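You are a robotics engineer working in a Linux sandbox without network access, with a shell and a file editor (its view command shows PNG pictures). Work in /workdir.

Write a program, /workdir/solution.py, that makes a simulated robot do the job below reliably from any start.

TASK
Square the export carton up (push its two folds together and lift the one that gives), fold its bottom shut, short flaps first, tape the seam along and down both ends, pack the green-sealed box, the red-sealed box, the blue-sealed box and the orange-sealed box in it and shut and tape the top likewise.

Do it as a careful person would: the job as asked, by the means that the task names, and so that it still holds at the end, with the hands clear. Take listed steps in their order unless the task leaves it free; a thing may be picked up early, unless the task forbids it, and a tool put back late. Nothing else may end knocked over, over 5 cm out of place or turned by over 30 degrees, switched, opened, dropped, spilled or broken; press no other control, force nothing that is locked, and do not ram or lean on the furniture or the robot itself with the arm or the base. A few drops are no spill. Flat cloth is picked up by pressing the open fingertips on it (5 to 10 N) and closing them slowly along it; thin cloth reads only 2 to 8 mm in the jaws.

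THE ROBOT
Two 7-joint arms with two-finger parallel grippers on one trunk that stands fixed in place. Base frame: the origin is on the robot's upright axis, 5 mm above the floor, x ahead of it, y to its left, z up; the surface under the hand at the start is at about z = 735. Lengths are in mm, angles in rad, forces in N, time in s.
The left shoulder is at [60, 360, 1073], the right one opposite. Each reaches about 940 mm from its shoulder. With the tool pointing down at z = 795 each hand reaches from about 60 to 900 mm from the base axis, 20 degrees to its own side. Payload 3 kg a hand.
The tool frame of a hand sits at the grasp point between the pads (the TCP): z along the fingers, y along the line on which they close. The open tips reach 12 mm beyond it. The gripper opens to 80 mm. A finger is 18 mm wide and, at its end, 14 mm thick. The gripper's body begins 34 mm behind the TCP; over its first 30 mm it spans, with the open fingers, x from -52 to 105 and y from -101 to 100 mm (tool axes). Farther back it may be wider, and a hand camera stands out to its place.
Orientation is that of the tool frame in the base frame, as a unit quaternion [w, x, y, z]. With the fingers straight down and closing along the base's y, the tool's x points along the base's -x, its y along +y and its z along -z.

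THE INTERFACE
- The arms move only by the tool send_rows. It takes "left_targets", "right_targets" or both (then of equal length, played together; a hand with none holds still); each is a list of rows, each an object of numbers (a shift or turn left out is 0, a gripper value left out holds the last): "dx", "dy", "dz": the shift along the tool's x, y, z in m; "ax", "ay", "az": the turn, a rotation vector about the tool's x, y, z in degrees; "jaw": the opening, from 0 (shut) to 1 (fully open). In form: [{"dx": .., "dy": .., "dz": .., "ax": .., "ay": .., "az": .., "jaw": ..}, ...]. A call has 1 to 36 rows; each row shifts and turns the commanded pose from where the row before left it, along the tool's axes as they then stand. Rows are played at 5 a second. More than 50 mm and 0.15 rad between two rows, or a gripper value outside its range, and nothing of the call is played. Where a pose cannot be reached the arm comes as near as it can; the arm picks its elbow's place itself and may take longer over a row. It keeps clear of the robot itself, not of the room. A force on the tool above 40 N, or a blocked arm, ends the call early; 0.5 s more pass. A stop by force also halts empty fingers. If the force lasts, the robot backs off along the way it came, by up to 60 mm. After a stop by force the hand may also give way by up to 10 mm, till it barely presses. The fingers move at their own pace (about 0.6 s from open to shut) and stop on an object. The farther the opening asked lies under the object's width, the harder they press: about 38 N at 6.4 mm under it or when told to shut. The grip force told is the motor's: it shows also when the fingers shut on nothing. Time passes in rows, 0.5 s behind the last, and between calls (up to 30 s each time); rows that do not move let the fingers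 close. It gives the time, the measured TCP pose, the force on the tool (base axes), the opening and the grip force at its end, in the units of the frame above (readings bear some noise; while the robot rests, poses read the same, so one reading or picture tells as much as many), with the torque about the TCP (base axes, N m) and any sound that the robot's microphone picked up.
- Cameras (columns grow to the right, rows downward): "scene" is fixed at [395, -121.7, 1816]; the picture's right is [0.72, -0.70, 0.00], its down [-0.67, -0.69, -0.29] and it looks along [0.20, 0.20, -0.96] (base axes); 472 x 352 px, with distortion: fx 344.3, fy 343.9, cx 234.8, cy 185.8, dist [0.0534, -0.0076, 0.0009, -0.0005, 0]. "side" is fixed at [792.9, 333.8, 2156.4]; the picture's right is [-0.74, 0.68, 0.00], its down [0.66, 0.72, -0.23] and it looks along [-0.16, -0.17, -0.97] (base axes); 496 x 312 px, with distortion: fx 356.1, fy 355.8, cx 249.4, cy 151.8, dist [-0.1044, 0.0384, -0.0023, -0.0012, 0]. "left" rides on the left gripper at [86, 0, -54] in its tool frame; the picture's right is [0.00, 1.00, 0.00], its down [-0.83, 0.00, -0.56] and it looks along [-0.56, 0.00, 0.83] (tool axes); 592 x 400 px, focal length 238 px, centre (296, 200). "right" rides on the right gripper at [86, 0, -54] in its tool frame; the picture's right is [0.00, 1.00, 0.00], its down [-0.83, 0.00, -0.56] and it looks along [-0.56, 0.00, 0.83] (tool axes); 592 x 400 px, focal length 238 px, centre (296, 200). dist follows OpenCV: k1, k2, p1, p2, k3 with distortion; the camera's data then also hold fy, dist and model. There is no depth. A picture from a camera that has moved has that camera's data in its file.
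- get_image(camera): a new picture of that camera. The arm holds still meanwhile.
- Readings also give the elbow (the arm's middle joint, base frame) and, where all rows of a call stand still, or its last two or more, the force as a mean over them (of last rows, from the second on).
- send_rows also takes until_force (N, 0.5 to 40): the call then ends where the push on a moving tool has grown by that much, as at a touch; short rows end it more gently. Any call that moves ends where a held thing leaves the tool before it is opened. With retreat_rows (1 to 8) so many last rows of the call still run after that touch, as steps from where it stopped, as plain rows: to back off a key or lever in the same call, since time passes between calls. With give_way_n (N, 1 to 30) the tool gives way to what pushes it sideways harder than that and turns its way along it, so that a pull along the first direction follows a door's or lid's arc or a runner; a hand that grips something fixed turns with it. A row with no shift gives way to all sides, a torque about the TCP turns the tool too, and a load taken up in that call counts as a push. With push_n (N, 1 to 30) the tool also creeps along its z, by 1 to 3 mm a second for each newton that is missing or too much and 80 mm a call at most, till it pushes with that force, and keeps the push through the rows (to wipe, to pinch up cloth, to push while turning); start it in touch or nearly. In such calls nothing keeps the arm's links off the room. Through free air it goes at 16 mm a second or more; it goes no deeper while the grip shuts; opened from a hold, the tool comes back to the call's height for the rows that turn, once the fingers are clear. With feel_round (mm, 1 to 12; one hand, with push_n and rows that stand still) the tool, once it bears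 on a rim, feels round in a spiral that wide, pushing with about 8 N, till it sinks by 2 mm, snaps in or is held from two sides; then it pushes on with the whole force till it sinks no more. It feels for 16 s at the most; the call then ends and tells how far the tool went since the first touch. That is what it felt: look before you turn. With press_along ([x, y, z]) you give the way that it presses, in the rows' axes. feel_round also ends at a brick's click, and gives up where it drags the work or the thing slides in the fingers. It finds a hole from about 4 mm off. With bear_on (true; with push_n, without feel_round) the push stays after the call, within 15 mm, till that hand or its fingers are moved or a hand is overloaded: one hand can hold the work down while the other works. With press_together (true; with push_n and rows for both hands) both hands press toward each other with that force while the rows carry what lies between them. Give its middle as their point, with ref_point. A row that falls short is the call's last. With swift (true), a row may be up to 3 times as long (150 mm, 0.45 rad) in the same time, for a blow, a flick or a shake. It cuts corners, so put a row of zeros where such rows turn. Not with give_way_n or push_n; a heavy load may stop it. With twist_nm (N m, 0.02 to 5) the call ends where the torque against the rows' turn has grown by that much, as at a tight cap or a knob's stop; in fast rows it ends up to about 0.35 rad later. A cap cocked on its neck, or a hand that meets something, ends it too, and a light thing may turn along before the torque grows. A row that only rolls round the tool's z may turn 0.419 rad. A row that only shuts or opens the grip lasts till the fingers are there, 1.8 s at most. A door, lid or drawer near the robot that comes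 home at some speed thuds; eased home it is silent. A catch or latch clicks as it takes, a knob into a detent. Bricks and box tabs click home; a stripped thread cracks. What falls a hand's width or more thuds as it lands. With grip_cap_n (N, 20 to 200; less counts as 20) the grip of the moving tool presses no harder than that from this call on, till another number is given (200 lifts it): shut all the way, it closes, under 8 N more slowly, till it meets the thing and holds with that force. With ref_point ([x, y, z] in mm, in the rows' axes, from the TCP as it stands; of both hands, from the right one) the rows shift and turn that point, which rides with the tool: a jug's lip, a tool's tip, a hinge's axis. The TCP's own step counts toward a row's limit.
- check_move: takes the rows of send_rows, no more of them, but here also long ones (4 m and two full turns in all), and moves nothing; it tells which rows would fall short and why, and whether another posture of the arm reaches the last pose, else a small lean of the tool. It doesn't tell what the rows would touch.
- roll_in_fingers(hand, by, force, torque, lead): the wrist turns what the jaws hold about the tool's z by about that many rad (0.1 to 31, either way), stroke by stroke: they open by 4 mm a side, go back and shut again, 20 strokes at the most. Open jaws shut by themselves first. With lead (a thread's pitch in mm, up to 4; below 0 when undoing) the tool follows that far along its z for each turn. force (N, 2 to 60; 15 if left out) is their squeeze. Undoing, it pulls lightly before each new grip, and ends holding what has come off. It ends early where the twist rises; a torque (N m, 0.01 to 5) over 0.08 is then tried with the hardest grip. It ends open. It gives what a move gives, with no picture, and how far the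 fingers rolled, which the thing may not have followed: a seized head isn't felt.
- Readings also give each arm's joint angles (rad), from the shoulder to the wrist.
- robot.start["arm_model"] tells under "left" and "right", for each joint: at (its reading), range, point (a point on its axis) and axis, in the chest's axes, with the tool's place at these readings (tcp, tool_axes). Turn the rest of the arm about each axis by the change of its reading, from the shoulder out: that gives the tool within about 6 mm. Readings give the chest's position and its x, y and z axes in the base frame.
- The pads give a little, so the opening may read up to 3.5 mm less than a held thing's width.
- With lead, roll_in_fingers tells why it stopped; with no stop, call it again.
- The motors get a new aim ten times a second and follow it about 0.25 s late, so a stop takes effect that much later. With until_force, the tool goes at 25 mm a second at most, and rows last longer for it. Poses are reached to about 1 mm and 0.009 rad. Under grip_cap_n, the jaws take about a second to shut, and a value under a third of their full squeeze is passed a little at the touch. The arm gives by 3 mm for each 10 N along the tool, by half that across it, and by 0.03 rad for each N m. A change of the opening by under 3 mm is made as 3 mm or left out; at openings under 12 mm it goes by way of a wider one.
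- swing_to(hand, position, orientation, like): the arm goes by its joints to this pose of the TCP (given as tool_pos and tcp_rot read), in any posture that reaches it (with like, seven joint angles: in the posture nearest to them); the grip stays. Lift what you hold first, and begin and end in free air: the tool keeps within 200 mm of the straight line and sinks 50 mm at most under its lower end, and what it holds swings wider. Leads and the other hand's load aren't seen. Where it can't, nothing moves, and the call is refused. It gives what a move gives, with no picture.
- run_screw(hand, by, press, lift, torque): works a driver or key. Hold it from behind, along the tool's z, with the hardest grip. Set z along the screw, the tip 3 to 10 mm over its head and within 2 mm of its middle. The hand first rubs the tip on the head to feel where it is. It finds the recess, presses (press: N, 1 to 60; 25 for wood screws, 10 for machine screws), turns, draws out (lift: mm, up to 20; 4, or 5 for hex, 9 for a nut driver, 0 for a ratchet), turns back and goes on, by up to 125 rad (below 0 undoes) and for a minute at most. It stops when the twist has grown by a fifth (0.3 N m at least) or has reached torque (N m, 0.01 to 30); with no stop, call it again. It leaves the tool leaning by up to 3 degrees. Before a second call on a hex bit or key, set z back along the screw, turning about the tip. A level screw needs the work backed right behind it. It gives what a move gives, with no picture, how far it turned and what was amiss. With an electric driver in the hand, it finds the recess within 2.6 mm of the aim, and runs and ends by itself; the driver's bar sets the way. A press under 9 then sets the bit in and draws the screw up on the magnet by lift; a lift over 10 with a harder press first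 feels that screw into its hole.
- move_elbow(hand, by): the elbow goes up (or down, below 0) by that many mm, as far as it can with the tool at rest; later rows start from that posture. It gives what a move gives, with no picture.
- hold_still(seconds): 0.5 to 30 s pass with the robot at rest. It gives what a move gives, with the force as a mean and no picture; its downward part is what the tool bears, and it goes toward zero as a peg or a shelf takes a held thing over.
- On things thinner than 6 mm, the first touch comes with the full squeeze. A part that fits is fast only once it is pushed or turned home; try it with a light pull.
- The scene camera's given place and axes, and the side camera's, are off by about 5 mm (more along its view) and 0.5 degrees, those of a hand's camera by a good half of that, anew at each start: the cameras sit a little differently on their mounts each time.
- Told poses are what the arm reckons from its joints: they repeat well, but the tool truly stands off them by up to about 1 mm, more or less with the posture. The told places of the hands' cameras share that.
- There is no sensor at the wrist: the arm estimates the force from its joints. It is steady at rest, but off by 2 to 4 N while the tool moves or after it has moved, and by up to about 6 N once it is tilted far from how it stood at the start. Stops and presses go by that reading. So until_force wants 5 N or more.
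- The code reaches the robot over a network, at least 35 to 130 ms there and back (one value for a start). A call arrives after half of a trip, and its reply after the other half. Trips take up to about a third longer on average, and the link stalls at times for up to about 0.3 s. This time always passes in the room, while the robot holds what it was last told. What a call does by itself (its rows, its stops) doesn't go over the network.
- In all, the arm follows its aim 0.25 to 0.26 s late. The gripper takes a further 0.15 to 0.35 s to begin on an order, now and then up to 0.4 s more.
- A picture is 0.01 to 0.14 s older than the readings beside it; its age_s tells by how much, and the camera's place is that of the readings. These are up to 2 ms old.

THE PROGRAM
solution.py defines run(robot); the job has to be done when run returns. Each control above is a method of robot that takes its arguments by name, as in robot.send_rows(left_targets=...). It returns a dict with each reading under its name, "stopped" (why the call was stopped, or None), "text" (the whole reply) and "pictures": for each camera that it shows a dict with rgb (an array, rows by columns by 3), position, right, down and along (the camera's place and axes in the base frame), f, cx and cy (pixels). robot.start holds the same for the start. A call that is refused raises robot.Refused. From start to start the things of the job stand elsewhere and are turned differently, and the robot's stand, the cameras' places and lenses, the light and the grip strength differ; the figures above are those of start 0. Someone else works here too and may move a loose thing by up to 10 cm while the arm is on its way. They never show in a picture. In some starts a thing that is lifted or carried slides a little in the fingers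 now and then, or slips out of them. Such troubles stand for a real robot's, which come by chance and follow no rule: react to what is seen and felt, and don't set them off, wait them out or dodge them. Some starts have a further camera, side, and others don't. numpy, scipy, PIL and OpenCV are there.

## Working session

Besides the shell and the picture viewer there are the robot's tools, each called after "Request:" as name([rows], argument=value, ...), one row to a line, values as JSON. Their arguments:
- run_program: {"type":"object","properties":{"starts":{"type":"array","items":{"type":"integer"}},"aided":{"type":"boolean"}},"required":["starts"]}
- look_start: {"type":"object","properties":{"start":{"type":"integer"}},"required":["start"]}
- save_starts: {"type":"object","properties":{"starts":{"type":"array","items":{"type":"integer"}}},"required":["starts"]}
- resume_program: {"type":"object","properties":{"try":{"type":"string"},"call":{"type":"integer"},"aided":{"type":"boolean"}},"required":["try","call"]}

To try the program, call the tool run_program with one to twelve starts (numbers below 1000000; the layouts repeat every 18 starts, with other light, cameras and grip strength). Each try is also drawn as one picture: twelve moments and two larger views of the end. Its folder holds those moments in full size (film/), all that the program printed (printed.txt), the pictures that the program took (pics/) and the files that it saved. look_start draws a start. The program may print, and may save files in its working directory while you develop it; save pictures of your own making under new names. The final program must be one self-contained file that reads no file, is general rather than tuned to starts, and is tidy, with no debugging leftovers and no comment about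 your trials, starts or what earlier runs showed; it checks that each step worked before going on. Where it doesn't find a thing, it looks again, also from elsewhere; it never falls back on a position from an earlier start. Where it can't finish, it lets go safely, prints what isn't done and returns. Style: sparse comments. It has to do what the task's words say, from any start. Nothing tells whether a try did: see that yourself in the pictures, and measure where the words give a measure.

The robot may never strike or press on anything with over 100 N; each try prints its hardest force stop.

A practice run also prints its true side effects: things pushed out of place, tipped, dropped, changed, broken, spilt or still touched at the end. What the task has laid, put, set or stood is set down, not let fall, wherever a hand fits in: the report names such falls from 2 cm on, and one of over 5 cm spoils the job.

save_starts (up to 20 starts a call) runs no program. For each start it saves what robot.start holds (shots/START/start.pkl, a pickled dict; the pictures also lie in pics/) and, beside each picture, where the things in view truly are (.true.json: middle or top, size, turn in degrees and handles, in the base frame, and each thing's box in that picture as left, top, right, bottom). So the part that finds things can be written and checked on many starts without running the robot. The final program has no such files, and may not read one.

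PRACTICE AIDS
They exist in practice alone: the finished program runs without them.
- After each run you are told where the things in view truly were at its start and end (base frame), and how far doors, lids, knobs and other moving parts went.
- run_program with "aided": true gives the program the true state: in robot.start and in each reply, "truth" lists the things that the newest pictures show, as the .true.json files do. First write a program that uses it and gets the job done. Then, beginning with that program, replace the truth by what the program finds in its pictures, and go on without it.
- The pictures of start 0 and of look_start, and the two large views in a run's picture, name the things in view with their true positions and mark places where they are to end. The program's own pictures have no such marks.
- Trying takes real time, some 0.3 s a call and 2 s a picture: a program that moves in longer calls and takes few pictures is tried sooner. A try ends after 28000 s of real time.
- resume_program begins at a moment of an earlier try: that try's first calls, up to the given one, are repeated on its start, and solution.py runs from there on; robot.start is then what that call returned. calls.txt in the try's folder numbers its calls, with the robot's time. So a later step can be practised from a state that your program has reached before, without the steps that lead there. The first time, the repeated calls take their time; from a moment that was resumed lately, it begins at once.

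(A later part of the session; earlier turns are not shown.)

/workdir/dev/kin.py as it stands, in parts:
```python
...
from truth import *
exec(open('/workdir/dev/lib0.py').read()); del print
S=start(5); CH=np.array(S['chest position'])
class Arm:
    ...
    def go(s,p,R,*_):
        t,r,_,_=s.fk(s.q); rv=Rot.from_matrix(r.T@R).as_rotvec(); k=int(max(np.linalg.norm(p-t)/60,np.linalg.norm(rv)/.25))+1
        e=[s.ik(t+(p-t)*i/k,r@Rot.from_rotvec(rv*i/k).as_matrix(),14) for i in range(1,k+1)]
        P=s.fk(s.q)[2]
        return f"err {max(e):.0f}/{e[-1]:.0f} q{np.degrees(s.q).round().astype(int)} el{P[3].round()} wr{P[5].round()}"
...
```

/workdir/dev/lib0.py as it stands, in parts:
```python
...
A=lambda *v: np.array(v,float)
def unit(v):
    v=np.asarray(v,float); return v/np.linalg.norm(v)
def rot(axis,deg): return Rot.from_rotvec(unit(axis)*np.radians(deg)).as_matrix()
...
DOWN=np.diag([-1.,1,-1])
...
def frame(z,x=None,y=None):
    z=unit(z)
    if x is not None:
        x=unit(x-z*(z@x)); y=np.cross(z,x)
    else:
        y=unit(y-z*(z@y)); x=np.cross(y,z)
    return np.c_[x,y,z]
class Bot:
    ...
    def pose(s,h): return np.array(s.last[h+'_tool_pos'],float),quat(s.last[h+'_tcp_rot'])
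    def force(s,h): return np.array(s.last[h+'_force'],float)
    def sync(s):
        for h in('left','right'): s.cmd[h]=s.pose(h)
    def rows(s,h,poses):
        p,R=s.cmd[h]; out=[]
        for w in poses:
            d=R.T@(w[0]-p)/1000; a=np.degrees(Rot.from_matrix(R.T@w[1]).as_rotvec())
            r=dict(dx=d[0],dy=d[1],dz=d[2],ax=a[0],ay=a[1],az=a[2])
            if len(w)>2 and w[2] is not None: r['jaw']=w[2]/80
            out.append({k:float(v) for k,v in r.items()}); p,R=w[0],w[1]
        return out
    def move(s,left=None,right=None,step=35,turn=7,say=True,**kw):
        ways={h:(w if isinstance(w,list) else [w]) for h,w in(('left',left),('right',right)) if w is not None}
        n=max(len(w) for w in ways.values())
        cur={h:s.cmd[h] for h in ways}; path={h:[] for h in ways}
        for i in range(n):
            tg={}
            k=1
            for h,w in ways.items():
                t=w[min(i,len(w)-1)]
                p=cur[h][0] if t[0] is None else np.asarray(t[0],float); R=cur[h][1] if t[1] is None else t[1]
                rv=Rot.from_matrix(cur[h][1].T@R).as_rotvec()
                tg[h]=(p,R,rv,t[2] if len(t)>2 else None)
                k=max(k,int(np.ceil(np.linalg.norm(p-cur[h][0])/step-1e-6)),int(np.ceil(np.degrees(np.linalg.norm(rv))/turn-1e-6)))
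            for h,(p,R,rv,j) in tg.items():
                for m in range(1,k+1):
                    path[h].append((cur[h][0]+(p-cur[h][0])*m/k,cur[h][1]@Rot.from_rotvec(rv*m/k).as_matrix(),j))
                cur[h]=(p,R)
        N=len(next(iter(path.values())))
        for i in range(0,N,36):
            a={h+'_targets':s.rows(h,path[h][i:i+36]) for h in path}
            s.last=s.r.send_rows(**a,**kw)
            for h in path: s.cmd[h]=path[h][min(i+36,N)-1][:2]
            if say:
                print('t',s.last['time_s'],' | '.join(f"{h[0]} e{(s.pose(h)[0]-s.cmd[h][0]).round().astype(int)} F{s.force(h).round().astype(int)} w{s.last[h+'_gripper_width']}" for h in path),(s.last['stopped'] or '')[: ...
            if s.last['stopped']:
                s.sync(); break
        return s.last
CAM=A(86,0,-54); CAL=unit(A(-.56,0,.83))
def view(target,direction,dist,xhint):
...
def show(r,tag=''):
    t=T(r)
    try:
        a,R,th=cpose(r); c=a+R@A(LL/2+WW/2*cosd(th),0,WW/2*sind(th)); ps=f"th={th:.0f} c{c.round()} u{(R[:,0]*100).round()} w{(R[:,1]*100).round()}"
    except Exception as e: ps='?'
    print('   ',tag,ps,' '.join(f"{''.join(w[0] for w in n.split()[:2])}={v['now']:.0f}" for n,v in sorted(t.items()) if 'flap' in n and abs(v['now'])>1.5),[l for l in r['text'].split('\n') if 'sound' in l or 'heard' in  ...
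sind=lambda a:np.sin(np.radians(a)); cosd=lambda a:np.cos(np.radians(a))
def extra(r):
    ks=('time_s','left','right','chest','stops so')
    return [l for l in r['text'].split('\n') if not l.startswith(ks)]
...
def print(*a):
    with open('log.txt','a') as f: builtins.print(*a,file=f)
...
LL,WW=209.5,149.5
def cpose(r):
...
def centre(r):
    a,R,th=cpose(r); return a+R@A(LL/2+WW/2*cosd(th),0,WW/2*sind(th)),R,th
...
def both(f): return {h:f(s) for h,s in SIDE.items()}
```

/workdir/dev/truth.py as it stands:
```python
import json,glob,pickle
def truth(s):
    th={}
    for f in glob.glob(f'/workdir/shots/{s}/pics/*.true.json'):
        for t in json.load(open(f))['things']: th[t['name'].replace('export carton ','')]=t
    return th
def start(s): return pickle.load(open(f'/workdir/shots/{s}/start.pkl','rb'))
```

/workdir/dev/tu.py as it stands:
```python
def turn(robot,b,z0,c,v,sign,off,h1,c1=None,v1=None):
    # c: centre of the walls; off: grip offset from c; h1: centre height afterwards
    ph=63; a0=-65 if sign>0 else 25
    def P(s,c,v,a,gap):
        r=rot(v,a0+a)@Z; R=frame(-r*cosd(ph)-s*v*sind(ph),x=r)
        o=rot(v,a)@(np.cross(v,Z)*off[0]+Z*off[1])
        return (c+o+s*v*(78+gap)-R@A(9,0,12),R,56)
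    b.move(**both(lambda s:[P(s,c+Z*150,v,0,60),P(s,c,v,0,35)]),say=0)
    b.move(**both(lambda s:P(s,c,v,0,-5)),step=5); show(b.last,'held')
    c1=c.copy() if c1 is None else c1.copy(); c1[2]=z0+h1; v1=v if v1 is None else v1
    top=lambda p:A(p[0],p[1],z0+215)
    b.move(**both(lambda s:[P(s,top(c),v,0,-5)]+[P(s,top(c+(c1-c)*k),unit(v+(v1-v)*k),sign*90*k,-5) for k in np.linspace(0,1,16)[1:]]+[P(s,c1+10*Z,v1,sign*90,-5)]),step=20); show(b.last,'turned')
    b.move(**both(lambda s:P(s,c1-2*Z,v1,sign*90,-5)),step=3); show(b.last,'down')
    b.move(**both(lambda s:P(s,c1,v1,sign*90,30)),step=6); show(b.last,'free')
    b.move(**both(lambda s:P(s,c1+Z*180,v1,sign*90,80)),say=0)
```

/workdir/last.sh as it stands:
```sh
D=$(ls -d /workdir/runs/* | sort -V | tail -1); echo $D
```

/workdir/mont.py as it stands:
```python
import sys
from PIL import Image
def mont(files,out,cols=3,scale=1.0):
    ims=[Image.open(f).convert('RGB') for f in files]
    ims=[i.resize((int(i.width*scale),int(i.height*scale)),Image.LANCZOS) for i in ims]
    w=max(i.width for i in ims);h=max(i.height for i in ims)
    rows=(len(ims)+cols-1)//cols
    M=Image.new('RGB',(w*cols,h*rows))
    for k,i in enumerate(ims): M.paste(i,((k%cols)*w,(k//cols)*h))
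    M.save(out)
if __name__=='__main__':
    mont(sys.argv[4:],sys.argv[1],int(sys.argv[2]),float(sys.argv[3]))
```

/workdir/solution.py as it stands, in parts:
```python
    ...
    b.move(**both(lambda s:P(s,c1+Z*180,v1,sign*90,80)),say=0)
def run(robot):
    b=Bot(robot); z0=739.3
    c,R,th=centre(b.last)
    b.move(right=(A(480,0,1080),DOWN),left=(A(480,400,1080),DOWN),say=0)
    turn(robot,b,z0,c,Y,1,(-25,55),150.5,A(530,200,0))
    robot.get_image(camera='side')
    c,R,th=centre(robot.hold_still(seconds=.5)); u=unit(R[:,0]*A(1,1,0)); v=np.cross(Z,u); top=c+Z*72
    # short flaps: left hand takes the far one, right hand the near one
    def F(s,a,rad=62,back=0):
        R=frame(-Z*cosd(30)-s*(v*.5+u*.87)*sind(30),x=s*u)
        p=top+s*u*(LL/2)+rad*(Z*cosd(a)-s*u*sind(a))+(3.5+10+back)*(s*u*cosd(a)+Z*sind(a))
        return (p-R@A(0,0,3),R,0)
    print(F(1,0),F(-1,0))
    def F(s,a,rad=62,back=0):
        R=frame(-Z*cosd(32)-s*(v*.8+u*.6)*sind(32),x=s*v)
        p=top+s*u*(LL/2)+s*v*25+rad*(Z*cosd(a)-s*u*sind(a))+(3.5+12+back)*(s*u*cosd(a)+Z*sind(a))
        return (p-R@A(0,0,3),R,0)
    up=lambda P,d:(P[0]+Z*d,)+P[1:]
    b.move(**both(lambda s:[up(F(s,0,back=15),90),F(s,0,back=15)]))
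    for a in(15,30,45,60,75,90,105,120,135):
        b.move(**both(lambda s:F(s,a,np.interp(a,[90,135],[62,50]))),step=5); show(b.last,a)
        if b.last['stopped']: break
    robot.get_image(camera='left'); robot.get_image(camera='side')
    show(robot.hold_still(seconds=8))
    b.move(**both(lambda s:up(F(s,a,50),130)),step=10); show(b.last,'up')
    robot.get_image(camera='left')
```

```bash
cd /workdir && D=$(bash last.sh); cat $D/log.txt; tail -1 $D/calls.txt; python3 mont.py v/a.png 2 1 $(ls $D/pics/*.png | grep -v 000_)
```

```text
t 102.0 l e[0 6 1] F[ 4 15 -1] w55.9 | r e[ 1 -5  0] F[ -5 -14   3] w55.5 
    held th=90 c[483. 188. 848.] u[ -0.   1. 100.] w[100.  -0.   0.]  
t 107.4 l e[ 0  1 -1] F[ 3  4 -1] w55.9 | r e[0 0 0] F[-2 -2  2] w55.5 
    turned th=60 c[474. 158. 853.] u[-5. 34. 94.] w[99. 14. -0.] bt=2 ft=2 
t 108.8 l e[ 0  1 -1] F[ 3  5 -1] w55.9 | r e[ 0 -1  0] F[-2 -2  1] w55.5 
    down th=60 c[473. 160. 852.] u[-5. 35. 93.] w[99. 14.  0.] bt=2 ft=2 
t 110.8 l e[ 0  0 -1] F[ 4  0 -1] w55.9 | r e[0 1 0] F[-3  2 -1] w55.5 
    free th=71 c[475. 159. 842.] u[-4. 33. 94.] w[99. 13. -0.]  
(array([459. , 277.8, 978.5]), array([[ 0. ,  1. ,  0.3],
       [ 0.9,  0.1, -0.4],
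       [-0.4,  0.3, -0.9]]), 0) (array([490.2,  40.7, 978.5]), array([[-0. , -1. , -0.3],
       [-0.9, -0.1,  0.4],
       [-0.4,  0.3, -0.9]]), 0)
t 119.9 l e[ 93  50 104] F[ 3  1 -1] w0.0 | r e[ 42  -1 103] F[-1  1  0] w0.0 
t 120.7 l e[ 92  78 102] F[2 2 0] w0.0 | r e[ 44 -31 101] F[-2  1  0] w0.0 
    15 th=71 c[475. 159. 842.] u[-4. 33. 94.] w[99. 13. -0.]  
t 122.1 l e[102  82 102] F[2 3 0] w0.0 | r e[ 40 -39 110] F[-1  1  0] w0.0 
    30 th=71 c[475. 159. 842.] u[-4. 33. 94.] w[99. 13. -0.]  
t 123.6 l e[108  83 106] F[ 2  1 -1] w0.0 | r e[ 34 -43 122] F[0 0 1] w0.0 
    45 th=71 c[475. 159. 842.] u[-4. 33. 94.] w[99. 13. -0.]  
t 125.2 l e[110  81 111] F[2 1 0] w0.0 | r e[ 31 -43 133] F[-1  2 -1] w0.0 
    60 th=71 c[475. 159. 842.] u[-4. 33. 94.] w[99. 13. -0.]  
t 126.0 l e[108  88 122] F[3 2 1] w0.0 | r e[ 32 -52 146] F[-1  2 -1] w0.0 
    75 th=71 c[475. 159. 842.] u[-4. 33. 94.] w[99. 13. -0.]  
t 127.0 l e[106  86 135] F[4 2 0] w0.0 | r e[ 34 -55 161] F[-2  1  0] w0.0 
    90 th=71 c[475. 159. 842.] u[-4. 33. 94.] w[99. 13. -0.]  
t 128.4 l e[ 95  76 143] F[3 2 0] w0.0 | r e[ 40 -44 167] F[-1  1  1] w0.0 
    105 th=71 c[475. 159. 842.] u[-4. 33. 94.] w[99. 13. -0.]  
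t 129.6 l e[ 84  65 151] F[3 2 0] w0.0 | r e[ 48 -32 170] F[-3  1  1] w0.0 
    120 th=71 c[475. 159. 842.] u[-4. 33. 94.] w[99. 13. -0.]  
t 130.8 l e[ 73  54 156] F[4 1 1] w0.0 | r e[ 56 -21 171] F[-1  1  1] w0.0 
    135 th=71 c[475. 159. 842.] u[-4. 33. 94.] w[99. 13. -0.]  
     th=71 c[475. 159. 842.] u[-4. 33. 94.] w[99. 13. -0.]  
t 142.9 l e[148 142  87] F[3 1 1] w0.0 | r e[   9 -116  117] F[-2  1 -1] w0.0 
    up th=71 c[475. 159. 842.] u[-4. 33. 94.] w[99. 13. -0.]  
70 143.0 s get_image
```

View /workdir/v/a.png

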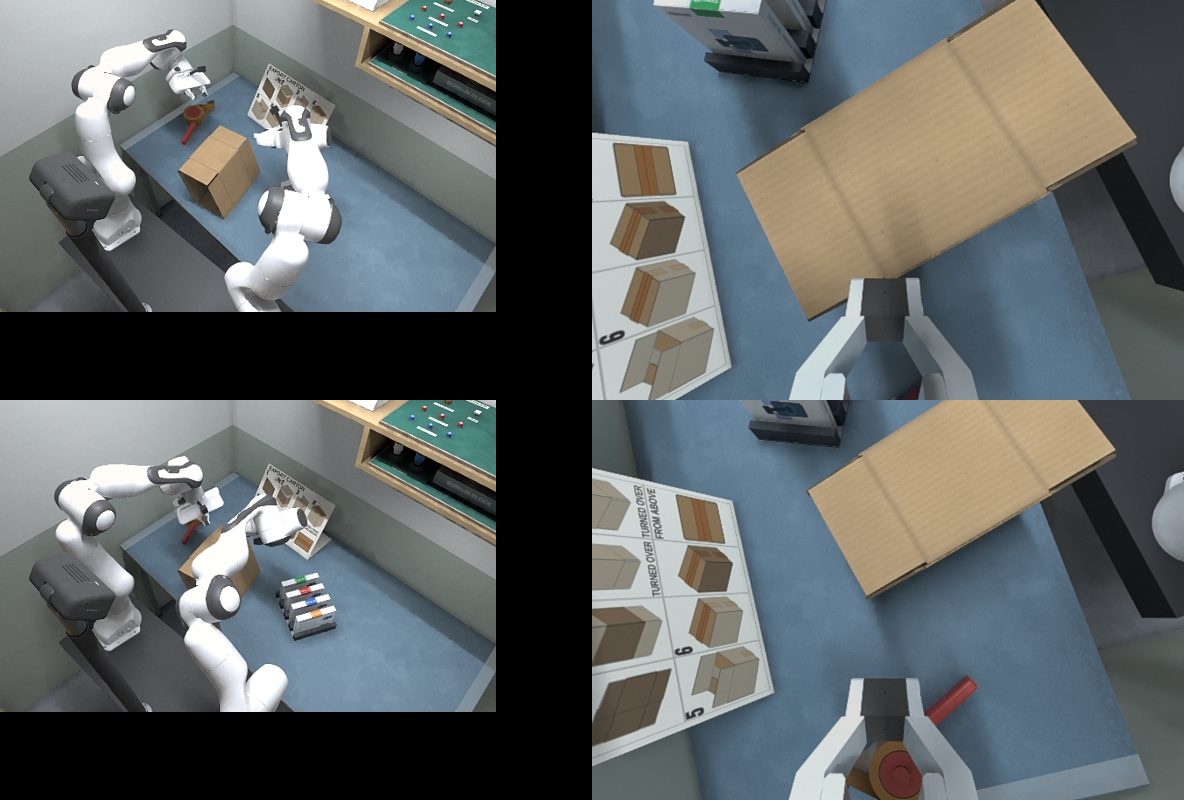

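```bash
cd /workdir && D=$(bash last.sh); ls $D/film; python3 - <<'E'
s=open('/workdir/dev/tu.py').read()
i=s.index("    b.move(**both(lambda s:[P(s,top(c)");j=s.index("    b.move(**both(lambda s:P(s,c1-2*Z")
t=s[:i]+'''    robot.get_image(camera='left'); robot.get_image(camera='right')
    for d in(10,30,60,107): b.move(**both(lambda s:P(s,c+Z*d,v,0,-5)),step=10); show(b.last,d)
    for k in np.linspace(0,1,10)[1:]:
        b.move(**both(lambda s:P(s,top(c+(c1-c)*k),unit(v+(v1-v)*k),sign*90*k,-5)),step=10,turn=4); show(b.last,k)
    b.move(**both(lambda s:P(s,c1+10*Z,v1,sign*90,-5)),step=10); show(b.last,'turned')
'''+s[j:]
open('/workdir/solution.py','w').write(open('/workdir/dev/lib0.py').read()+t+'''
def run(robot):
    b=Bot(robot); z0=739.3
    c,R,th=centre(b.last)
    b.move(right=(A(480,0,1080),DOWN),left=(A(480,400,1080),DOWN),say=0)
    turn(robot,b,z0,c,Y,1,(-25,55),150.5,A(530,200,0))
''')
E
```

```text
00_52s.png
01_58s.png
02_66s.png
03_77s.png
04_84s.png
05_89s.png
06_107s.png
07_113s.png
08_120s.png
09_127s.png
10_140s.png
11_143s.png
```

Request:
resume_program(try="017_start5", call=46, aided=true)

```text
start 5: the program ran to its end; ended at 126 s after 22 calls; force stops 0; side effects: none; picture: runs/019_start5/film.png
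truly, at the start (base frame, mm): green-sealed box middle [642.0, -141.0, 806.0], turned 147.0 degrees; export carton inside top [571.0, 281.0, 817.0], turned -101.0 degrees; red-sealed box middle [608.0, -188.0, 806.0], turned 147.0 degrees; blue-sealed box middle [578.0, -238.0, 806.0], turned 147.0 degrees; orange-sealed box middle [545.0, -285.0, 806.0], turned 147.0 degrees; export carton left wall middle [645.0, 298.0, 747.0], turned to 2.0 degrees (shut 90.0, open 0.0); export carton left bottom flap middle [537.0, 318.0, 747.0], turned to 0.0 degrees (shut 90.0, open 0.0); ribbed foam stand middle [594.0, -214.0, 756.0], turned 147.0 degrees; export carton front bottom flap middle [528.0, 289.0, 741.0], turned to 0.0 degrees (shut 90.0, open 0.0); export carton back wall middle [612.0, 121.0, 750.0], turned to 178.0 degrees (shut 90.0, open 0.0); export carton left top flap middle [753.0, 278.0, 747.0], turned to 0.0 degrees (shut 90.0, open 0.0); export carton back bottom flap middle [500.0, 142.0, 750.0], turned to 0.0 degrees (shut 90.0, open 0.0); export carton front top flap middle [752.0, 248.0, 741.0], turned to 0.0 degrees (shut 90.0, open 0.0); export carton right wall middle [607.0, 92.0, 743.0], turned to 2.0 degrees (shut 90.0, open 0.0); export carton right bottom flap middle [499.0, 112.0, 743.0], turned to -0.0 degrees (shut 90.0, open 0.0); export carton back top flap middle [724.0, 101.0, 750.0], turned to 0.0 degrees (shut 90.0, open 0.0)
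truly, at the end (base frame, mm): export carton middle [443.0, 92.0, 845.0], turned 95.0 degrees; green-sealed box middle [642.0, -141.0, 806.0], turned 147.0 degrees; red-sealed box middle [608.0, -188.0, 806.0], turned 147.0 degrees; blue-sealed box middle [578.0, -238.0, 806.0], turned 147.0 degrees; orange-sealed box middle [545.0, -285.0, 806.0], turned 147.0 degrees; export carton right top flap middle [543.0, 205.0, 947.0], turned to 0.2 degrees (shut 90.0, open 0.0); export carton front top flap middle [556.0, 103.0, 844.0], turned to 1.5 degrees (shut 90.0, open 0.0); export carton right wall middle [433.0, 195.0, 948.0], turned to 75.3 degrees (shut 90.0, open 0.0); export carton back top flap middle [542.0, 254.0, 844.0], turned to 1.4 degrees (shut 90.0, open 0.0); export carton back wall middle [429.0, 245.0, 844.0], turned to 104.7 degrees (shut 90.0, open 0.0); export carton right bottom flap middle [324.0, 185.0, 947.0], turned to 0.2 degrees (shut 90.0, open 0.0); export carton front bottom flap middle [329.0, 82.0, 845.0], turned to -0.1 degrees (shut 90.0, open 0.0); export carton left top flap middle [548.0, 152.0, 741.0], turned to 1.0 degrees (shut 90.0, open 0.0); red tape gun middle [657.0, 533.0, 768.0], turned 20.0 degrees; export carton back bottom flap middle [316.0, 235.0, 844.0], turned to 0.1 degrees (shut 90.0, open 0.0); export carton left wall middle [438.0, 142.0, 741.0], turned to 75.3 degrees (shut 90.0, open 0.0)
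truly, parts that move: export carton left wall turns from 90 (shut) to 0 (open) degrees: 2 at the start, 2 to 89.5 on the way, 75.3 at the end; export carton left bottom flap turns from 90 (shut) to 0 (open) degrees: 0 at the start, 0 to 0.9 on the way, 0.7 at the end; export carton front bottom flap turns from 90 (shut) to 0 (open) degrees: 0 at the start, -0.1 to 0 on the way, -0.1 at the end; export carton back wall turns from 90 (shut) to 0 (open) degrees: 178 at the start, 90.6 to 178 on the way, 104.7 at the end; export carton left top flap turns from 90 (shut) to 0 (open) degrees: 0 at the start, 0 to 1 on the way, 1 at the end; export carton back bottom flap turns from 90 (shut) to 0 (open) degrees: 0 at the start, 0 to 0.1 on the way, 0.1 at the end; export carton front top flap turns from 90 (shut) to 0 (open) degrees: 0 at the start, -0.1 to 5.7 on the way, 1.5 at the end; export carton right wall turns from 90 (shut) to 0 (open) degrees: 2 at the start, 2 to 89.4 on the way, 75.3 at the end
```

```bash
cd /workdir && D=$(bash last.sh); cat $D/log.txt; tail -1 $D/calls.txt
```

```text
t 102.0 l e[0 6 1] F[ 4 16 -1] w56.2 | r e[ 1 -5 -1] F[ -4 -15   4] w55.1 
    held th=89 c[483. 188. 848.] u[ -0.   1. 100.] w[100.  -1.   0.]  
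t 103.0 l e[1 6 0] F[ 4 16  0] w56.2 | r e[ 1 -5 -3] F[ -2 -13  -2] w55.1 
    10 th=89 c[483. 188. 856.] u[ -0.   0. 100.] w[100.  -1.   0.]  
t 104.0 l e[-1  6  0] F[ 4 16 -1] w56.2 | r e[ 0 -5 -3] F[ -4 -13  -4] w55.1 
    30 th=89 c[482. 189. 877.] u[ -0.   0. 100.] w[100.  -0.   0.]  
t 105.3 l e[0 6 1] F[ 3 15 -1] w56.2 | r e[ 1 -5 -2] F[ -2 -14  -3] w55.1 
    60 th=89 c[483. 189. 908.] u[ -0.   0. 100.] w[100.  -1.   0.]  
t 106.9 l e[0 6 0] F[ 2 16 -1] w56.2 | r e[ 1 -5 -3] F[ -2 -14  -3] w55.1 
    107 th=89 c[483. 189. 954.] u[ -0.   0. 100.] w[100.  -0.   0.]  
t 108.1 l e[0 6 1] F[ 4 17 -2] w56.2 | r e[ 1 -5 -3] F[ -2 -14  -2] w55.1 
    0.1111111111111111 th=89 c[488. 190. 954.] u[17. -0. 98.] w[ 98.   0. -17.]  
t 109.3 l e[0 1 1] F[4 5 0] w55.9 | r e[ 0  0 -1] F[-3 -3 -3] w55.5 
    0.2222222222222222 th=69 c[485. 186. 897.] u[23.  5. 97.] w[ 97.  -2. -23.]  
t 110.5 l e[0 1 1] F[ 4  3 -1] w55.9 | r e[ 0  1 -1] F[-5 -1 -2] w55.5 
    0.3333333333333333 th=66 c[496. 179. 900.] u[29. 11. 95.] w[ 96.  -9. -28.]  
t 111.8 l e[0 0 0] F[4 4 0] w55.9 | r e[0 1 0] F[-3 -2 -2] w55.5 
    0.4444444444444444 th=65 c[504. 180. 904.] u[33. 11. 94.] w[ 94. -10. -32.]  
t 113.0 l e[0 0 0] F[ 5  4 -2] w55.9 | r e[0 1 0] F[-4 -1  1] w55.5 
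    0.5555555555555556 th=65 c[511. 181. 906.] u[37. 13. 92.] w[ 93. -10. -36.]  
t 114.2 l e[0 0 0] F[2 5 0] w55.9 | r e[1 1 0] F[-3  0  0] w55.5 
    0.6666666666666666 th=65 c[518. 181. 910.] u[42. 15. 90.] w[ 91.  -9. -41.]  
t 115.4 l e[-1  1  1] F[ 4  4 -1] w55.9 | r e[0 1 0] F[-3  0  2] w55.5 
    0.7777777777777777 th=65 c[521. 181. 910.] u[44. 17. 88.] w[ 90.  -7. -43.]  
t 116.7 l e[0 0 1] F[4 4 0] w55.9 | r e[0 1 1] F[-4 -1  2] w55.9 
    0.8888888888888888 th=64 c[526. 182. 912.] u[46. 18. 87.] w[ 89.  -7. -46.]  
t 117.9 l e[-1  1  0] F[3 3 1] w55.9 | r e[0 1 1] F[-4  0  2] w55.9 
    1.0 th=64 c[525. 181. 912.] u[47. 22. 86.] w[ 88.  -3. -48.]  
t 119.7 l e[0 1 1] F[ 4  5 -1] w55.9 | r e[0 0 0] F[-2 -1  1] w55.5 
    turned th=73 c[436. 167. 849.] u[-3. 24. 97.] w[100.  10.   0.] bt=6 ft=4 
t 121.1 l e[0 2 2] F[3 6 4] w56.2 | r e[ 1 -1  0] F[-2 -2  1] w55.5 
    down th=75 c[436. 168. 844.] u[-2. 26. 97.] w[100.   9.   0.] bt=7 ft=6 
t 122.9 l e[0 0 1] F[ 3  0 -1] w55.9 | r e[1 1 0] F[-2  3 -1] w55.5 
    free th=75 c[436. 168. 845.] u[-2. 25. 97.] w[100.   9.   0.]  
68 125.5 s send_rows
```

```bash
cd /workdir && cat > /tmp/t.py <<'E'
exec(open('/workdir/dev/kin.py').read().split("if __name")[0])
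for cx,cy in((480,180),(560,260)):
  for h in('right',):
    a=Arm(h)
    for ang,p in((0,A(cx-190,cy,953)),(0,A(cx-127,cy,953)),(34,A(cx-130,cy,1080)),(60,A(cx-60,cy,1090)),(90,A(cx+106,cy,1020))):
        print(h,ang,a.go(p,rot(Y,ang)@frame(X,x=-Z)))
E
python3 /tmp/t.py
cat > dev/su.py <<'E'
def standup(robot,b,z0,c1):
    c,R,th=centre(b.last); w=unit(R[:,1]*A(1,1,0)); v=np.cross(Z,w)
    H=frame(w,x=-Z); G=c-w*127+R[:,0]*106.5; E=c+w*149; E[2]=z0
    b.move(right=[(G-w*60+Z*60,H,40),(G-w*60,H)]); b.move(right=(G,H),step=10); show(b.last)
    b.move(right=[(G,H,0)]*6,grip_cap_n=20); show(b.last,'pinch')
    E1=c1-w*106; E1[2]=z0
    P=lambda E,a:(E+rot(v,a)@(G-E0),rot(v,a)@H); E0=E
    b.move(right=[P(E+(E1-E)*k+Z*15*k,36*k) for k in np.linspace(0,1,8)[1:]],step=15,turn=3); show(b.last,'hang')
    for a in(36,45,55,65,75,85,90):
        b.move(right=P(E1-Z*2*(a<90),a),step=10,turn=3); show(b.last,a)
    b.move(right=[(None,None,30)]*3); b.move(right=P(E1+Z*60,90)); show(b.last,'free')
E
cat > dev/fl.py <<'E'
up=lambda P,d:(P[0]+Z*d,)+P[1:]
def shorts(robot,b):
    c,R,th=centre(b.last); u=unit(R[:,0]*A(1,1,0)); u*=np.sign(u[0]); v=np.cross(Z,u); top=c+Z*72
    def F(s,a,rad=62,back=0):
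        R=frame(-Z*cosd(32)-s*(v*.8+u*.6)*sind(32),x=s*v)
        p=top+s*u*(LL/2)+s*v*25+rad*(Z*cosd(a)-s*u*sind(a))+(3.5+12+back)*(s*u*cosd(a)+Z*sind(a))
        return (p-R@A(0,0,3),R,0)
    b.move(**both(lambda s:[up(F(s,0,back=15),90),F(s,0,back=15)]))
    for a in(15,30,45,60,75,90,105,120,135):
        b.move(**both(lambda s:F(s,a,np.interp(a,[90,135],[62,50]))),step=5); show(b.last,a)
        if b.last['stopped']: break
    robot.get_image(camera='left'); robot.get_image(camera='side')
    show(robot.hold_still(seconds=8))
    b.move(**both(lambda s:up(F(s,a,50),130)),step=10); show(b.last,'up')
    robot.get_image(camera='left')
E
cat dev/lib0.py dev/su.py dev/fl.py > solution.py; cat >> solution.py <<'E'
def run(robot):
    b=Bot(robot); z0=739.3
    b.move(right=(A(480,0,1080),DOWN),left=(A(480,500,1080),DOWN),say=0)
    robot.get_image(camera='side'); b.last=robot.hold_still(seconds=.5)
    standup(robot,b,z0,A(530,200,0))
    robot.get_image(camera='side'); b.move(right=(A(400,0,1120),DOWN))
    shorts(robot,b)
E
```

```text
right 0 err 0/0 q[-22 -94 102 127  -2  31 104] el[-202. -169. 1035.] wr[ 83.  94. 974.]
right 0 err 0/0 q[-30 -96 101 125  -1  24 103] el[-170. -133. 1025.] wr[146.  94. 973.]
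right 34 err 0/0 q[-30 -56  90 124   7  32  68] el[-127. -157. 1248.] wr[ 160.   99. 1168.]
right 60 err 0/0 q[-49 -37  99 109  16  47  49] el[ -10. -154. 1317.] wr[ 267.  113. 1240.]
right 90 err 0/0 q[-103  -57  121   61   46   84   28] el[ 194.  -97. 1212.] wr[ 508.  139. 1227.]
right 0 err 0/0 q[-42 -92 100 106  -9  32 107] el[-120.  -89. 1045.] wr[163. 176. 979.]
right 0 err 0/0 q[-50 -95  98 103  -7  27 105] el[ -78.  -67. 1033.] wr[226. 175. 976.]
right 34 err 0/0 q[-54 -57 102 101   5  35  68] el[ -38.  -92. 1232.] wr[ 240.  179. 1168.]
right 60 err 0/0 q[-78 -48 117  79  20  56  47] el[  77.  -91. 1258.] wr[ 345.  195. 1240.]
right 90 err 136/124 q[-123  -63  164   34    6   80   38] el[ 251. -106. 1148.] wr[ 495.  198. 1193.]
```

Request:
resume_program(try="017_start5", call=46, aided=true)

```text
start 5: the program ran to its end; ended at 155 s after 33 calls; force stops 0; side effects: none; picture: runs/020_start5/film.png
truly, at the start (base frame, mm): green-sealed box middle [642.0, -141.0, 806.0], turned 147.0 degrees; export carton inside top [571.0, 281.0, 817.0], turned -101.0 degrees; red-sealed box middle [608.0, -188.0, 806.0], turned 147.0 degrees; blue-sealed box middle [578.0, -238.0, 806.0], turned 147.0 degrees; orange-sealed box middle [545.0, -285.0, 806.0], turned 147.0 degrees; export carton left wall middle [645.0, 298.0, 747.0], turned to 2.0 degrees (shut 90.0, open 0.0); export carton left bottom flap middle [537.0, 318.0, 747.0], turned to 0.0 degrees (shut 90.0, open 0.0); ribbed foam stand middle [594.0, -214.0, 756.0], turned 147.0 degrees; export carton front bottom flap middle [528.0, 289.0, 741.0], turned to 0.0 degrees (shut 90.0, open 0.0); export carton back wall middle [612.0, 121.0, 750.0], turned to 178.0 degrees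 (shut 90.0, open 0.0); export carton left top flap middle [753.0, 278.0, 747.0], turned to 0.0 degrees (shut 90.0, open 0.0); export carton back bottom flap middle [500.0, 142.0, 750.0], turned to 0.0 degrees (shut 90.0, open 0.0); export carton front top flap middle [752.0, 248.0, 741.0], turned to 0.0 degrees (shut 90.0, open 0.0); export carton right wall middle [607.0, 92.0, 743.0], turned to 2.0 degrees (shut 90.0, open 0.0); export carton right bottom flap middle [499.0, 112.0, 743.0], turned to -0.0 degrees (shut 90.0, open 0.0); export carton back top flap middle [724.0, 101.0, 750.0], turned to 0.0 degrees (shut 90.0, open 0.0)
truly, at the end (base frame, mm): export carton middle [481.0, 112.0, 848.0], turned 90.0 degrees; green-sealed box middle [642.0, -141.0, 806.0], turned 147.0 degrees; red-sealed box middle [608.0, -188.0, 806.0], turned 147.0 degrees; blue-sealed box middle [578.0, -238.0, 806.0], turned 147.0 degrees; orange-sealed box middle [545.0, -285.0, 806.0], turned 147.0 degrees; export carton right bottom flap middle [372.0, 197.0, 954.0], turned to -0.0 degrees (shut 90.0, open 0.0); export carton right wall middle [482.0, 196.0, 954.0], turned to 86.0 degrees (shut 90.0, open 0.0); export carton right top flap middle [592.0, 195.0, 954.0], turned to 0.0 degrees (shut 90.0, open 0.0); export carton front bottom flap middle [368.0, 113.0, 848.0], turned to -0.1 degrees (shut 90.0, open 0.0); export carton back bottom flap middle [369.0, 266.0, 847.0], turned to 0.1 degrees (shut 90.0, open 0.0); export carton back wall middle [482.0, 266.0, 847.0], turned to 94.0 degrees (shut 90.0, open 0.0); export carton front top flap middle [595.0, 111.0, 848.0], turned to -0.1 degrees (shut 90.0, open 0.0); export carton back top flap middle [596.0, 265.0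, 847.0], turned to -0.0 degrees (shut 90.0, open 0.0); export carton left wall middle [482.0, 182.0, 741.0], turned to 86.0 degrees (shut 90.0, open 0.0)
truly, parts that move: export carton left wall turns from 90 (shut) to 0 (open) degrees: 2 at the start, 2 to 86 on the way, 86 at the end; export carton left bottom flap turns from 90 (shut) to 0 (open) degrees: 0 at the start, 0 to 0.9 on the way, 0.9 at the end; export carton front bottom flap turns from 90 (shut) to 0 (open) degrees: 0 at the start, -0.1 to 0 on the way, -0.1 at the end; export carton back wall turns from 90 (shut) to 0 (open) degrees: 178 at the start, 94 to 178 on the way, 94 at the end; export carton left top flap turns from 90 (shut) to 0 (open) degrees: 0 at the start, 0 to 0 on the way, 0 at the end; export carton back bottom flap turns from 90 (shut) to 0 (open) degrees: 0 at the start, 0 to 0.1 on the way, 0.1 at the end; export carton front top flap turns from 90 (shut) to 0 (open) degrees: 0 at the start, -0.1 to 0 on the way, -0.1 at the end; export carton right wall turns from 90 (shut) to 0 (open) degrees: 2 at the start, 2 to 86 on the way, 86 at the end
```

```bash
cd /workdir && D=$(bash last.sh); cat $D/log.txt; tail -1 $D/calls.txt; python3 mont.py v/a.png 2 1 $(ls $D/pics/*.png | grep -v 000_)
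```

```text
t 97.5 r e[ 27 -30  69] F[-1  1 -2] w39.6 
t 98.3 r e[-29 -29  68] F[-2  1 -2] w39.6 
     th=86 c[482. 189. 848.] u[ -0.   7. 100.] w[100.  -1.   0.]  
t 101.8 r e[-29 -29  68] F[-2  1 -2] w0.0 
    pinch th=86 c[482. 189. 848.] u[ -0.   7. 100.] w[100.  -1.   0.]  
t 105.3 r e[  3 -30  71] F[ 0  0 -1] w0.0 
    hang th=86 c[482. 189. 848.] u[ -0.   7. 100.] w[100.  -1.   0.]  
t 106.3 r e[  0 -30  72] F[-1  0  0] w0.0 
    36 th=86 c[482. 189. 848.] u[ -0.   7. 100.] w[100.  -1.   0.]  
t 108.1 r e[  0 -30  59] F[0 0 0] w0.0 
    45 th=86 c[482. 189. 848.] u[ -0.   7. 100.] w[100.  -1.   0.]  
t 110.0 r e[ -1 -29  45] F[0 0 1] w0.0 
    55 th=86 c[482. 189. 848.] u[ -0.   7. 100.] w[100.  -1.   0.]  
t 112.2 r e[ -4 -30  31] F[-1  0  1] w0.0 
    65 th=86 c[482. 189. 848.] u[ -0.   7. 100.] w[100.  -1.   0.]  
t 114.2 r e[-10 -30  17] F[0 1 2] w0.0 
    75 th=86 c[482. 189. 848.] u[ -0.   7. 100.] w[100.  -1.   0.]  
t 116.2 r e[-19 -29   7] F[0 1 1] w0.0 
    85 th=86 c[482. 189. 848.] u[ -0.   7. 100.] w[100.  -1.   0.]  
t 117.3 r e[-39 -31  18] F[0 0 2] w0.0 
    90 th=86 c[482. 189. 848.] u[ -0.   7. 100.] w[100.  -1.   0.]  
t 118.9 r e[-39 -30  18] F[ 0 -1  2] w30.0 
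t 120.0 r e[-39 -32 -33] F[-1  1  1] w30.0 
    free th=86 c[482. 189. 848.] u[ -0.   7. 100.] w[100.  -1.   0.]  
t 123.1 r e[-29 -31   2] F[0 1 2] w30.0 
t 130.5 l e[-4 52 90] F[-2  0  0] w0.0 | r e[-41 -64  92] F[0 0 1] w0.0 
t 132.5 l e[-14  50  93] F[0 0 2] w0.0 | r e[-42 -64  91] F[-1  0  0] w0.0 
    15 th=86 c[482. 189. 848.] u[ -0.   7. 100.] w[100.  -1.   0.]  
t 133.9 l e[-19  48  94] F[0 1 1] w0.0 | r e[-43 -64  90] F[-1  0  1] w0.0 
    30 th=86 c[482. 189. 848.] u[ -0.   7. 100.] w[100.  -1.   0.]  
t 135.3 l e[-25  49  95] F[0 1 1] w0.0 | r e[-45 -63  89] F[-1  0  1] w0.0 
    45 th=86 c[482. 189. 848.] u[ -0.   7. 100.] w[100.  -1.   0.]  
t 136.7 l e[-28  48  95] F[0 0 0] w0.0 | r e[-46 -63  89] F[1 0 2] w0.0 
    60 th=86 c[482. 189. 848.] u[ -0.   7. 100.] w[100.  -1.   0.]  
t 138.1 l e[-31  48  96] F[-1  0  1] w0.0 | r e[-49 -63  89] F[1 1 1] w0.0 
    75 th=86 c[482. 189. 848.] u[ -0.   7. 100.] w[100.  -1.   0.]  
t 139.5 l e[-31  49  97] F[-2  0  1] w0.0 | r e[-52 -62  89] F[0 0 2] w0.0 
    90 th=86 c[482. 189. 848.] u[ -0.   7. 100.] w[100.  -1.   0.]  
t 140.9 l e[-30  51  97] F[0 0 1] w0.0 | r e[-56 -61  89] F[ 0 -1  1] w0.0 
    105 th=86 c[482. 189. 848.] u[ -0.   7. 100.] w[100.  -1.   0.]  
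t 142.1 l e[-28  52  97] F[0 0 2] w0.0 | r e[-59 -60  90] F[0 0 2] w0.0 
    120 th=86 c[482. 189. 848.] u[ -0.   7. 100.] w[100.  -1.   0.]  
t 143.3 l e[-24  55  96] F[0 1 1] w0.0 | r e[-60 -61  91] F[0 0 1] w0.0 
    135 th=86 c[482. 189. 848.] u[ -0.   7. 100.] w[100.  -1.   0.]  
     th=86 c[482. 189. 848.] u[ -0.   7. 100.] w[100.  -1.   0.]  
t 155.3 l e[-31  43  96] F[-2  0 -1] w0.0 | r e[-34 -66  88] F[ 0 -1 -1] w0.0 
    up th=86 c[482. 189. 848.] u[ -0.   7. 100.] w[100.  -1.   0.]  
79 155.4 s get_image
```

View /workdir/v/a.png

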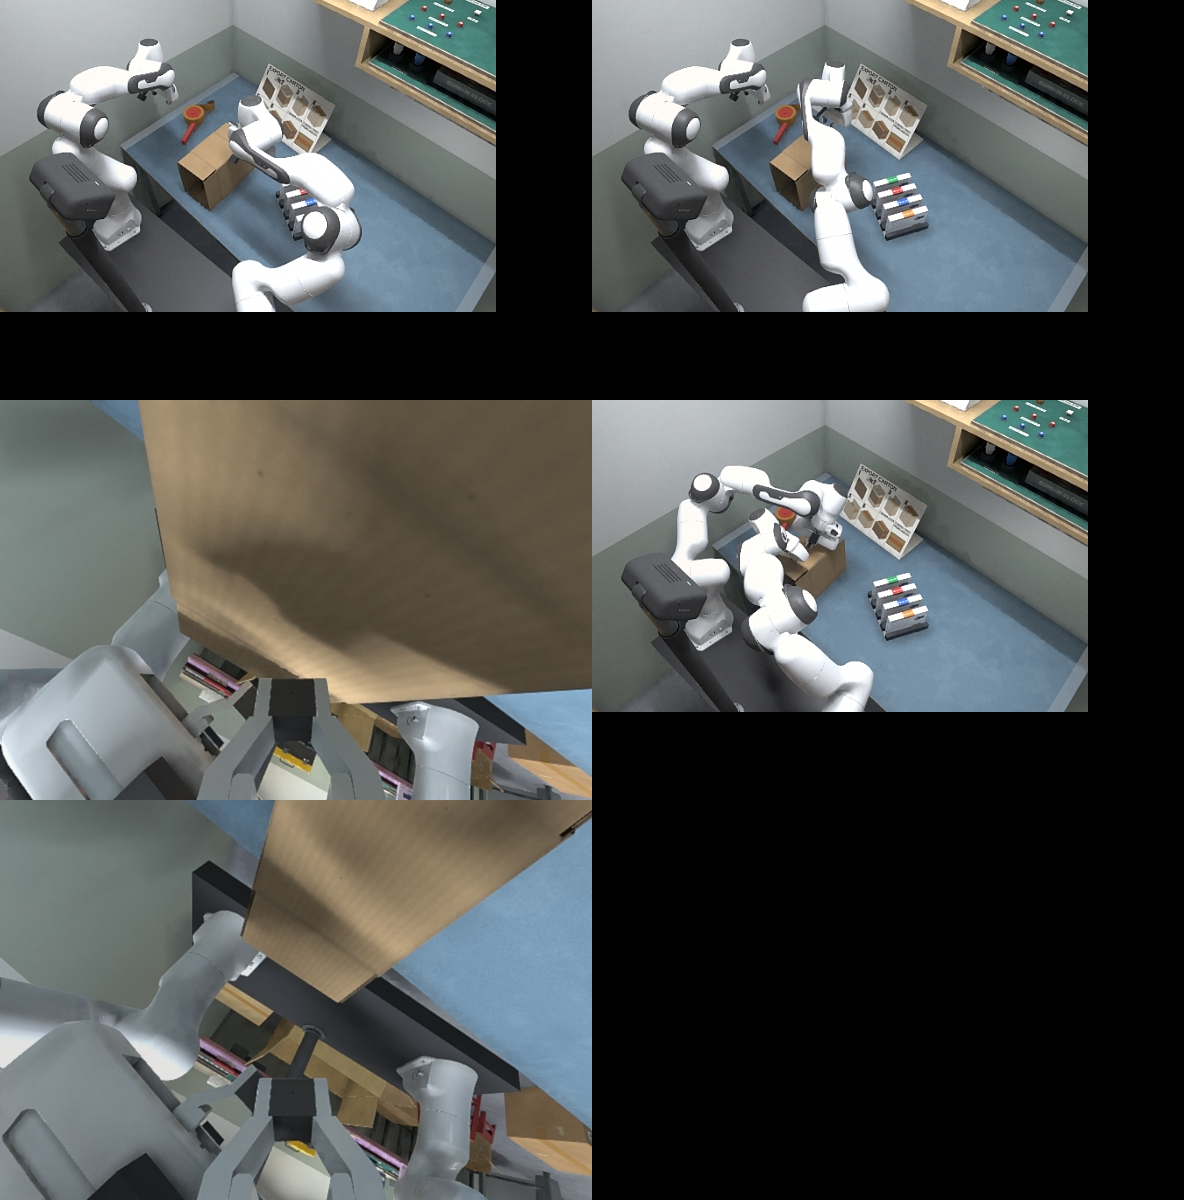

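```bash
cd /workdir && python3 - <<'E'
s=open('dev/lib0.py').read()
i=s.index("        for i in range(0,N,36):");j=s.index("CAM=A(86")
s=s[:i]+'''        i=0
        while i<N:
            a={h+'_targets':s.rows(h,path[h][i:i+36]) for h in path}
            s.last=s.r.send_rows(**a,**kw); st=s.last['stopped'] or ''
            for h in path: s.cmd[h]=path[h][min(i+36,N)-1][:2]
            ex=[l for l in extra(s.last) if l and l not in st and st not in l or l and not st]
            if say or st or ex:
                print('t',s.last['time_s'],' | '.join(f"{h[0]} e{(s.pose(h)[0]-s.cmd[h][0]).round().astype(int)} F{s.force(h).round().astype(int)} w{s.last[h+'_gripper_width']}" for h in path),st[:80],*[l[:300] for l in ex])
            if st:
                for h in path: s.cmd[h]=s.pose(h)
                if 'left the tool' in st:
                    i+=int(st.split()[3]); continue
                if 'passed its limit' in st or 'block' in st: s.sync(); raise Halt(st)
                break
            for h in path:
                if np.linalg.norm(s.pose(h)[0]-s.cmd[h][0])>8+.6*np.linalg.norm(s.force(h)): print('SHORT',h,s.pose(h)[0],s.cmd[h][0],np.degrees(s.last[h+'_joint angles'])); s.sync(); raise Halt('short')
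            i+=36
        return s.last
    def look(s,*cams):
        for c in cams: s.r.get_image(camera=c)
        s.last=s.r.hold_still(seconds=.5)
class Halt(Exception): pass
def run(robot):
    b=Bot(robot)
    try: main(robot,b)
    except Halt as e:
        show(b.last,'HALT')
        for c in('left','right','scene'): robot.get_image(camera=c)
'''+s[j:]
open('dev/lib0.py','w').write(s)
E
cat > dev/sq.py <<'E'
def square(robot,b,z0,home,u1):
    a,R,th=cpose(b.last); u=unit(R[:,0]*A(1,1,0)); a[2]=z0
    dirn=lambda g:u*cosd(g)+Z*sind(g)
    def L(p,t):
        R=frame(-Z*cosd(t)+u*sind(t),x=u); return (p+Z*16*sind(t)-R@A(9,0,12),R,80)
    def Rr(p,t,g):
        R=frame(-Z*cosd(t)-u*sind(t),y=-u); return (p-R@A(0,-g/2,12),R,g)
    def vee(Bp,th,ga,t,g):
        e1,e2,n1,n2=-dirn(th+ga),-dirn(ga),dirn(th+ga-90),dirn(ga+90)
        s=np.linalg.lstsq(np.c_[e1,-e2],g*dirn(-t)-3.5*(n1-n2),rcond=None)[0]
        return Rr(Bp+s[0]*e1+3.5*n1,t,g)
    B=a+359*u
    b.move(left=L(a-10*u+80*Z,5),right=Rr(B+10*u+200*Z,12,60),say=0)
    b.move(left=L(a-5*u+25*Z,5),right=Rr(B+5*u+25*Z,12,60),say=0)
    b.move(left=L(a-3*u+1*Z,5),right=Rr(B+3*u+8*Z,12,60),step=5,say=0)
    b.move(left=L(a+17*u-1*Z,5),right=Rr(B-17*u+10*Z,12,60),step=2); show(b.last)
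    def arc(th,k,dz=0):
        Bp=B+Z*(3.5+WW*sind(th)); ap=B-u*(LL+WW*cosd(th))+2*Z; d=unit(Bp-ap)
        return L(ap+u*k-2*Z,np.interp(th,[20,70],[5,43])),Rr(Bp-d*k+Z*dz,12,60)
    l,r=zip(*[arc(th,np.interp(th,[8,22,45,60],[17,12,6,4])) for th in(4,8,14,22,32,45,60)])
    b.move(left=list(l),right=list(r),step=5,turn=3); show(b.last,60)
    l,r=zip(*[arc(th,k) for th,k in((45,1),(30,-1),(20,-4),(15,-8))])
    b.move(left=list(l),right=list(r),step=8); show(b.last,'back')
    b.move(right=Rr(B-u*6+Z*14,25,56),step=5); show(b.last,'under')
    for th,ga,g in((20,0,50),(30,8,45),(34,18,40),(34,28,34),(32,40,28)):
        v=LL*dirn(ga)+WW*dirn(ga+th); Bp=B+Z*(6+v[2]); ap=B-u*(v@u); d=unit(v)
        t=25+ga/4.5
        b.move(left=L(ap+u*1,min(43,8+ga)),right=vee(Bp,th,ga,t,g) if ga>20 else Rr(Bp-dirn(90-t)*24+u*2,t,g),step=10); show(b.last,(th,ga))
    b.move(right=[(None,None,0)]*6,left=[L(ap-u*k*2,43) for k in range(6)],grip_cap_n=20); show(b.last,'pinch')
    if b.last['right_gripper_width']<4: raise Halt
    b.move(right=Rr(B-u*120+Z*380,0,0),left=L(ap-u*150+Z*100,20),step=15); show(b.last,'hang')
    u=u1
    b.move(right=Rr(home+Z*350,0,0),left=(A(500,560,1050),DOWN),step=25); show(b.last,'over')
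    b.move(right=Rr(home+Z*300,0,0),until_force=5,step=3); show(b.last,'down')
    b.move(right=[(None,None,30)]*3); show(b.last,'open')
    for th in(35,45,60,80,100,120,135):
        v=LL*dirn(0)+WW*dirn(th); ga=90-np.degrees(np.arctan2(v[2],v@u)); Bp=home+Z*(2+np.linalg.norm(v))
        b.move(right=vee(Bp-Z*3,th,ga,(90-ga-th/2)*.6,30),step=6); show(b.last,th)
    show(robot.hold_still(seconds=12))
    for th in(125,110,95,85):
        Bp=home-u*WW+3.5*Z+LL*dirn(180-th)
        b.move(right=vee(Bp,th,180-th,-10,30),step=10); show(b.last,th)
    b.move(right=(b.cmd['right'][0]+Z*40-Y*30,None)); show(b.last,'free')
E
cat > dev/su.py <<'E'
def standup(robot,b,z0,c1,u1):
    c,R,th=centre(b.last); w=unit(R[:,1]*A(1,1,0)); v=np.cross(Z,w)
    H=frame(w,x=-v); G=c-w*127+R[:,0]*106.5; E=c+w*149; E[2]=z0
    b.move(left=[(G-w*60+Z*60,H,40),(G-w*60,H)]); b.move(left=(G,H),step=10); show(b.last)
    b.move(left=[(G,H,0)]*6,grip_cap_n=20); show(b.last,'pinch')
    if b.last['left_gripper_width']<.5: print('thin')
    E1=c1-w*106; E1[2]=z0
    P=lambda E,a:(E+rot(v,a)@(G-E0),rot(v,a)@H); E0=E
    b.move(left=[P(E+(E1-E)*k+Z*15*k,36*k) for k in np.linspace(0,1,8)[1:]],step=15,turn=3); show(b.last,'hang')
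    for a in(36,45,55,65,75,85,90):
        b.move(left=P(E1-Z*2*(a<90),a),step=10,turn=3); show(b.last,a)
    yaw=np.degrees(np.arctan2(np.cross(w,u1)[2],w@u1)); p,R=P(E1,90)
    b.move(left=[(c1+rot(Z,yaw*k)@(p-c1),rot(Z,yaw*k)@R) for k in np.linspace(0,1,13)[1:]],turn=4); show(b.last,'yawed')
    b.move(left=[(None,None,30)]*3); b.move(left=(b.cmd['left'][0]+Z*60,None)); show(b.last,'free')
E
cat dev/lib0.py dev/sq.py dev/su.py dev/fl.py > solution.py; cat >> solution.py <<'E'
def main(robot,b):
    z0=739.3
    square(robot,b,z0,A(450,180,z0),-X)
    b.move(right=(A(400,-100,1100),DOWN),say=0); b.look('side')
    standup(robot,b,z0,A(530,200,0),X)
    b.look('side')
    shorts(robot,b)
E
```

```text
(no output)
```

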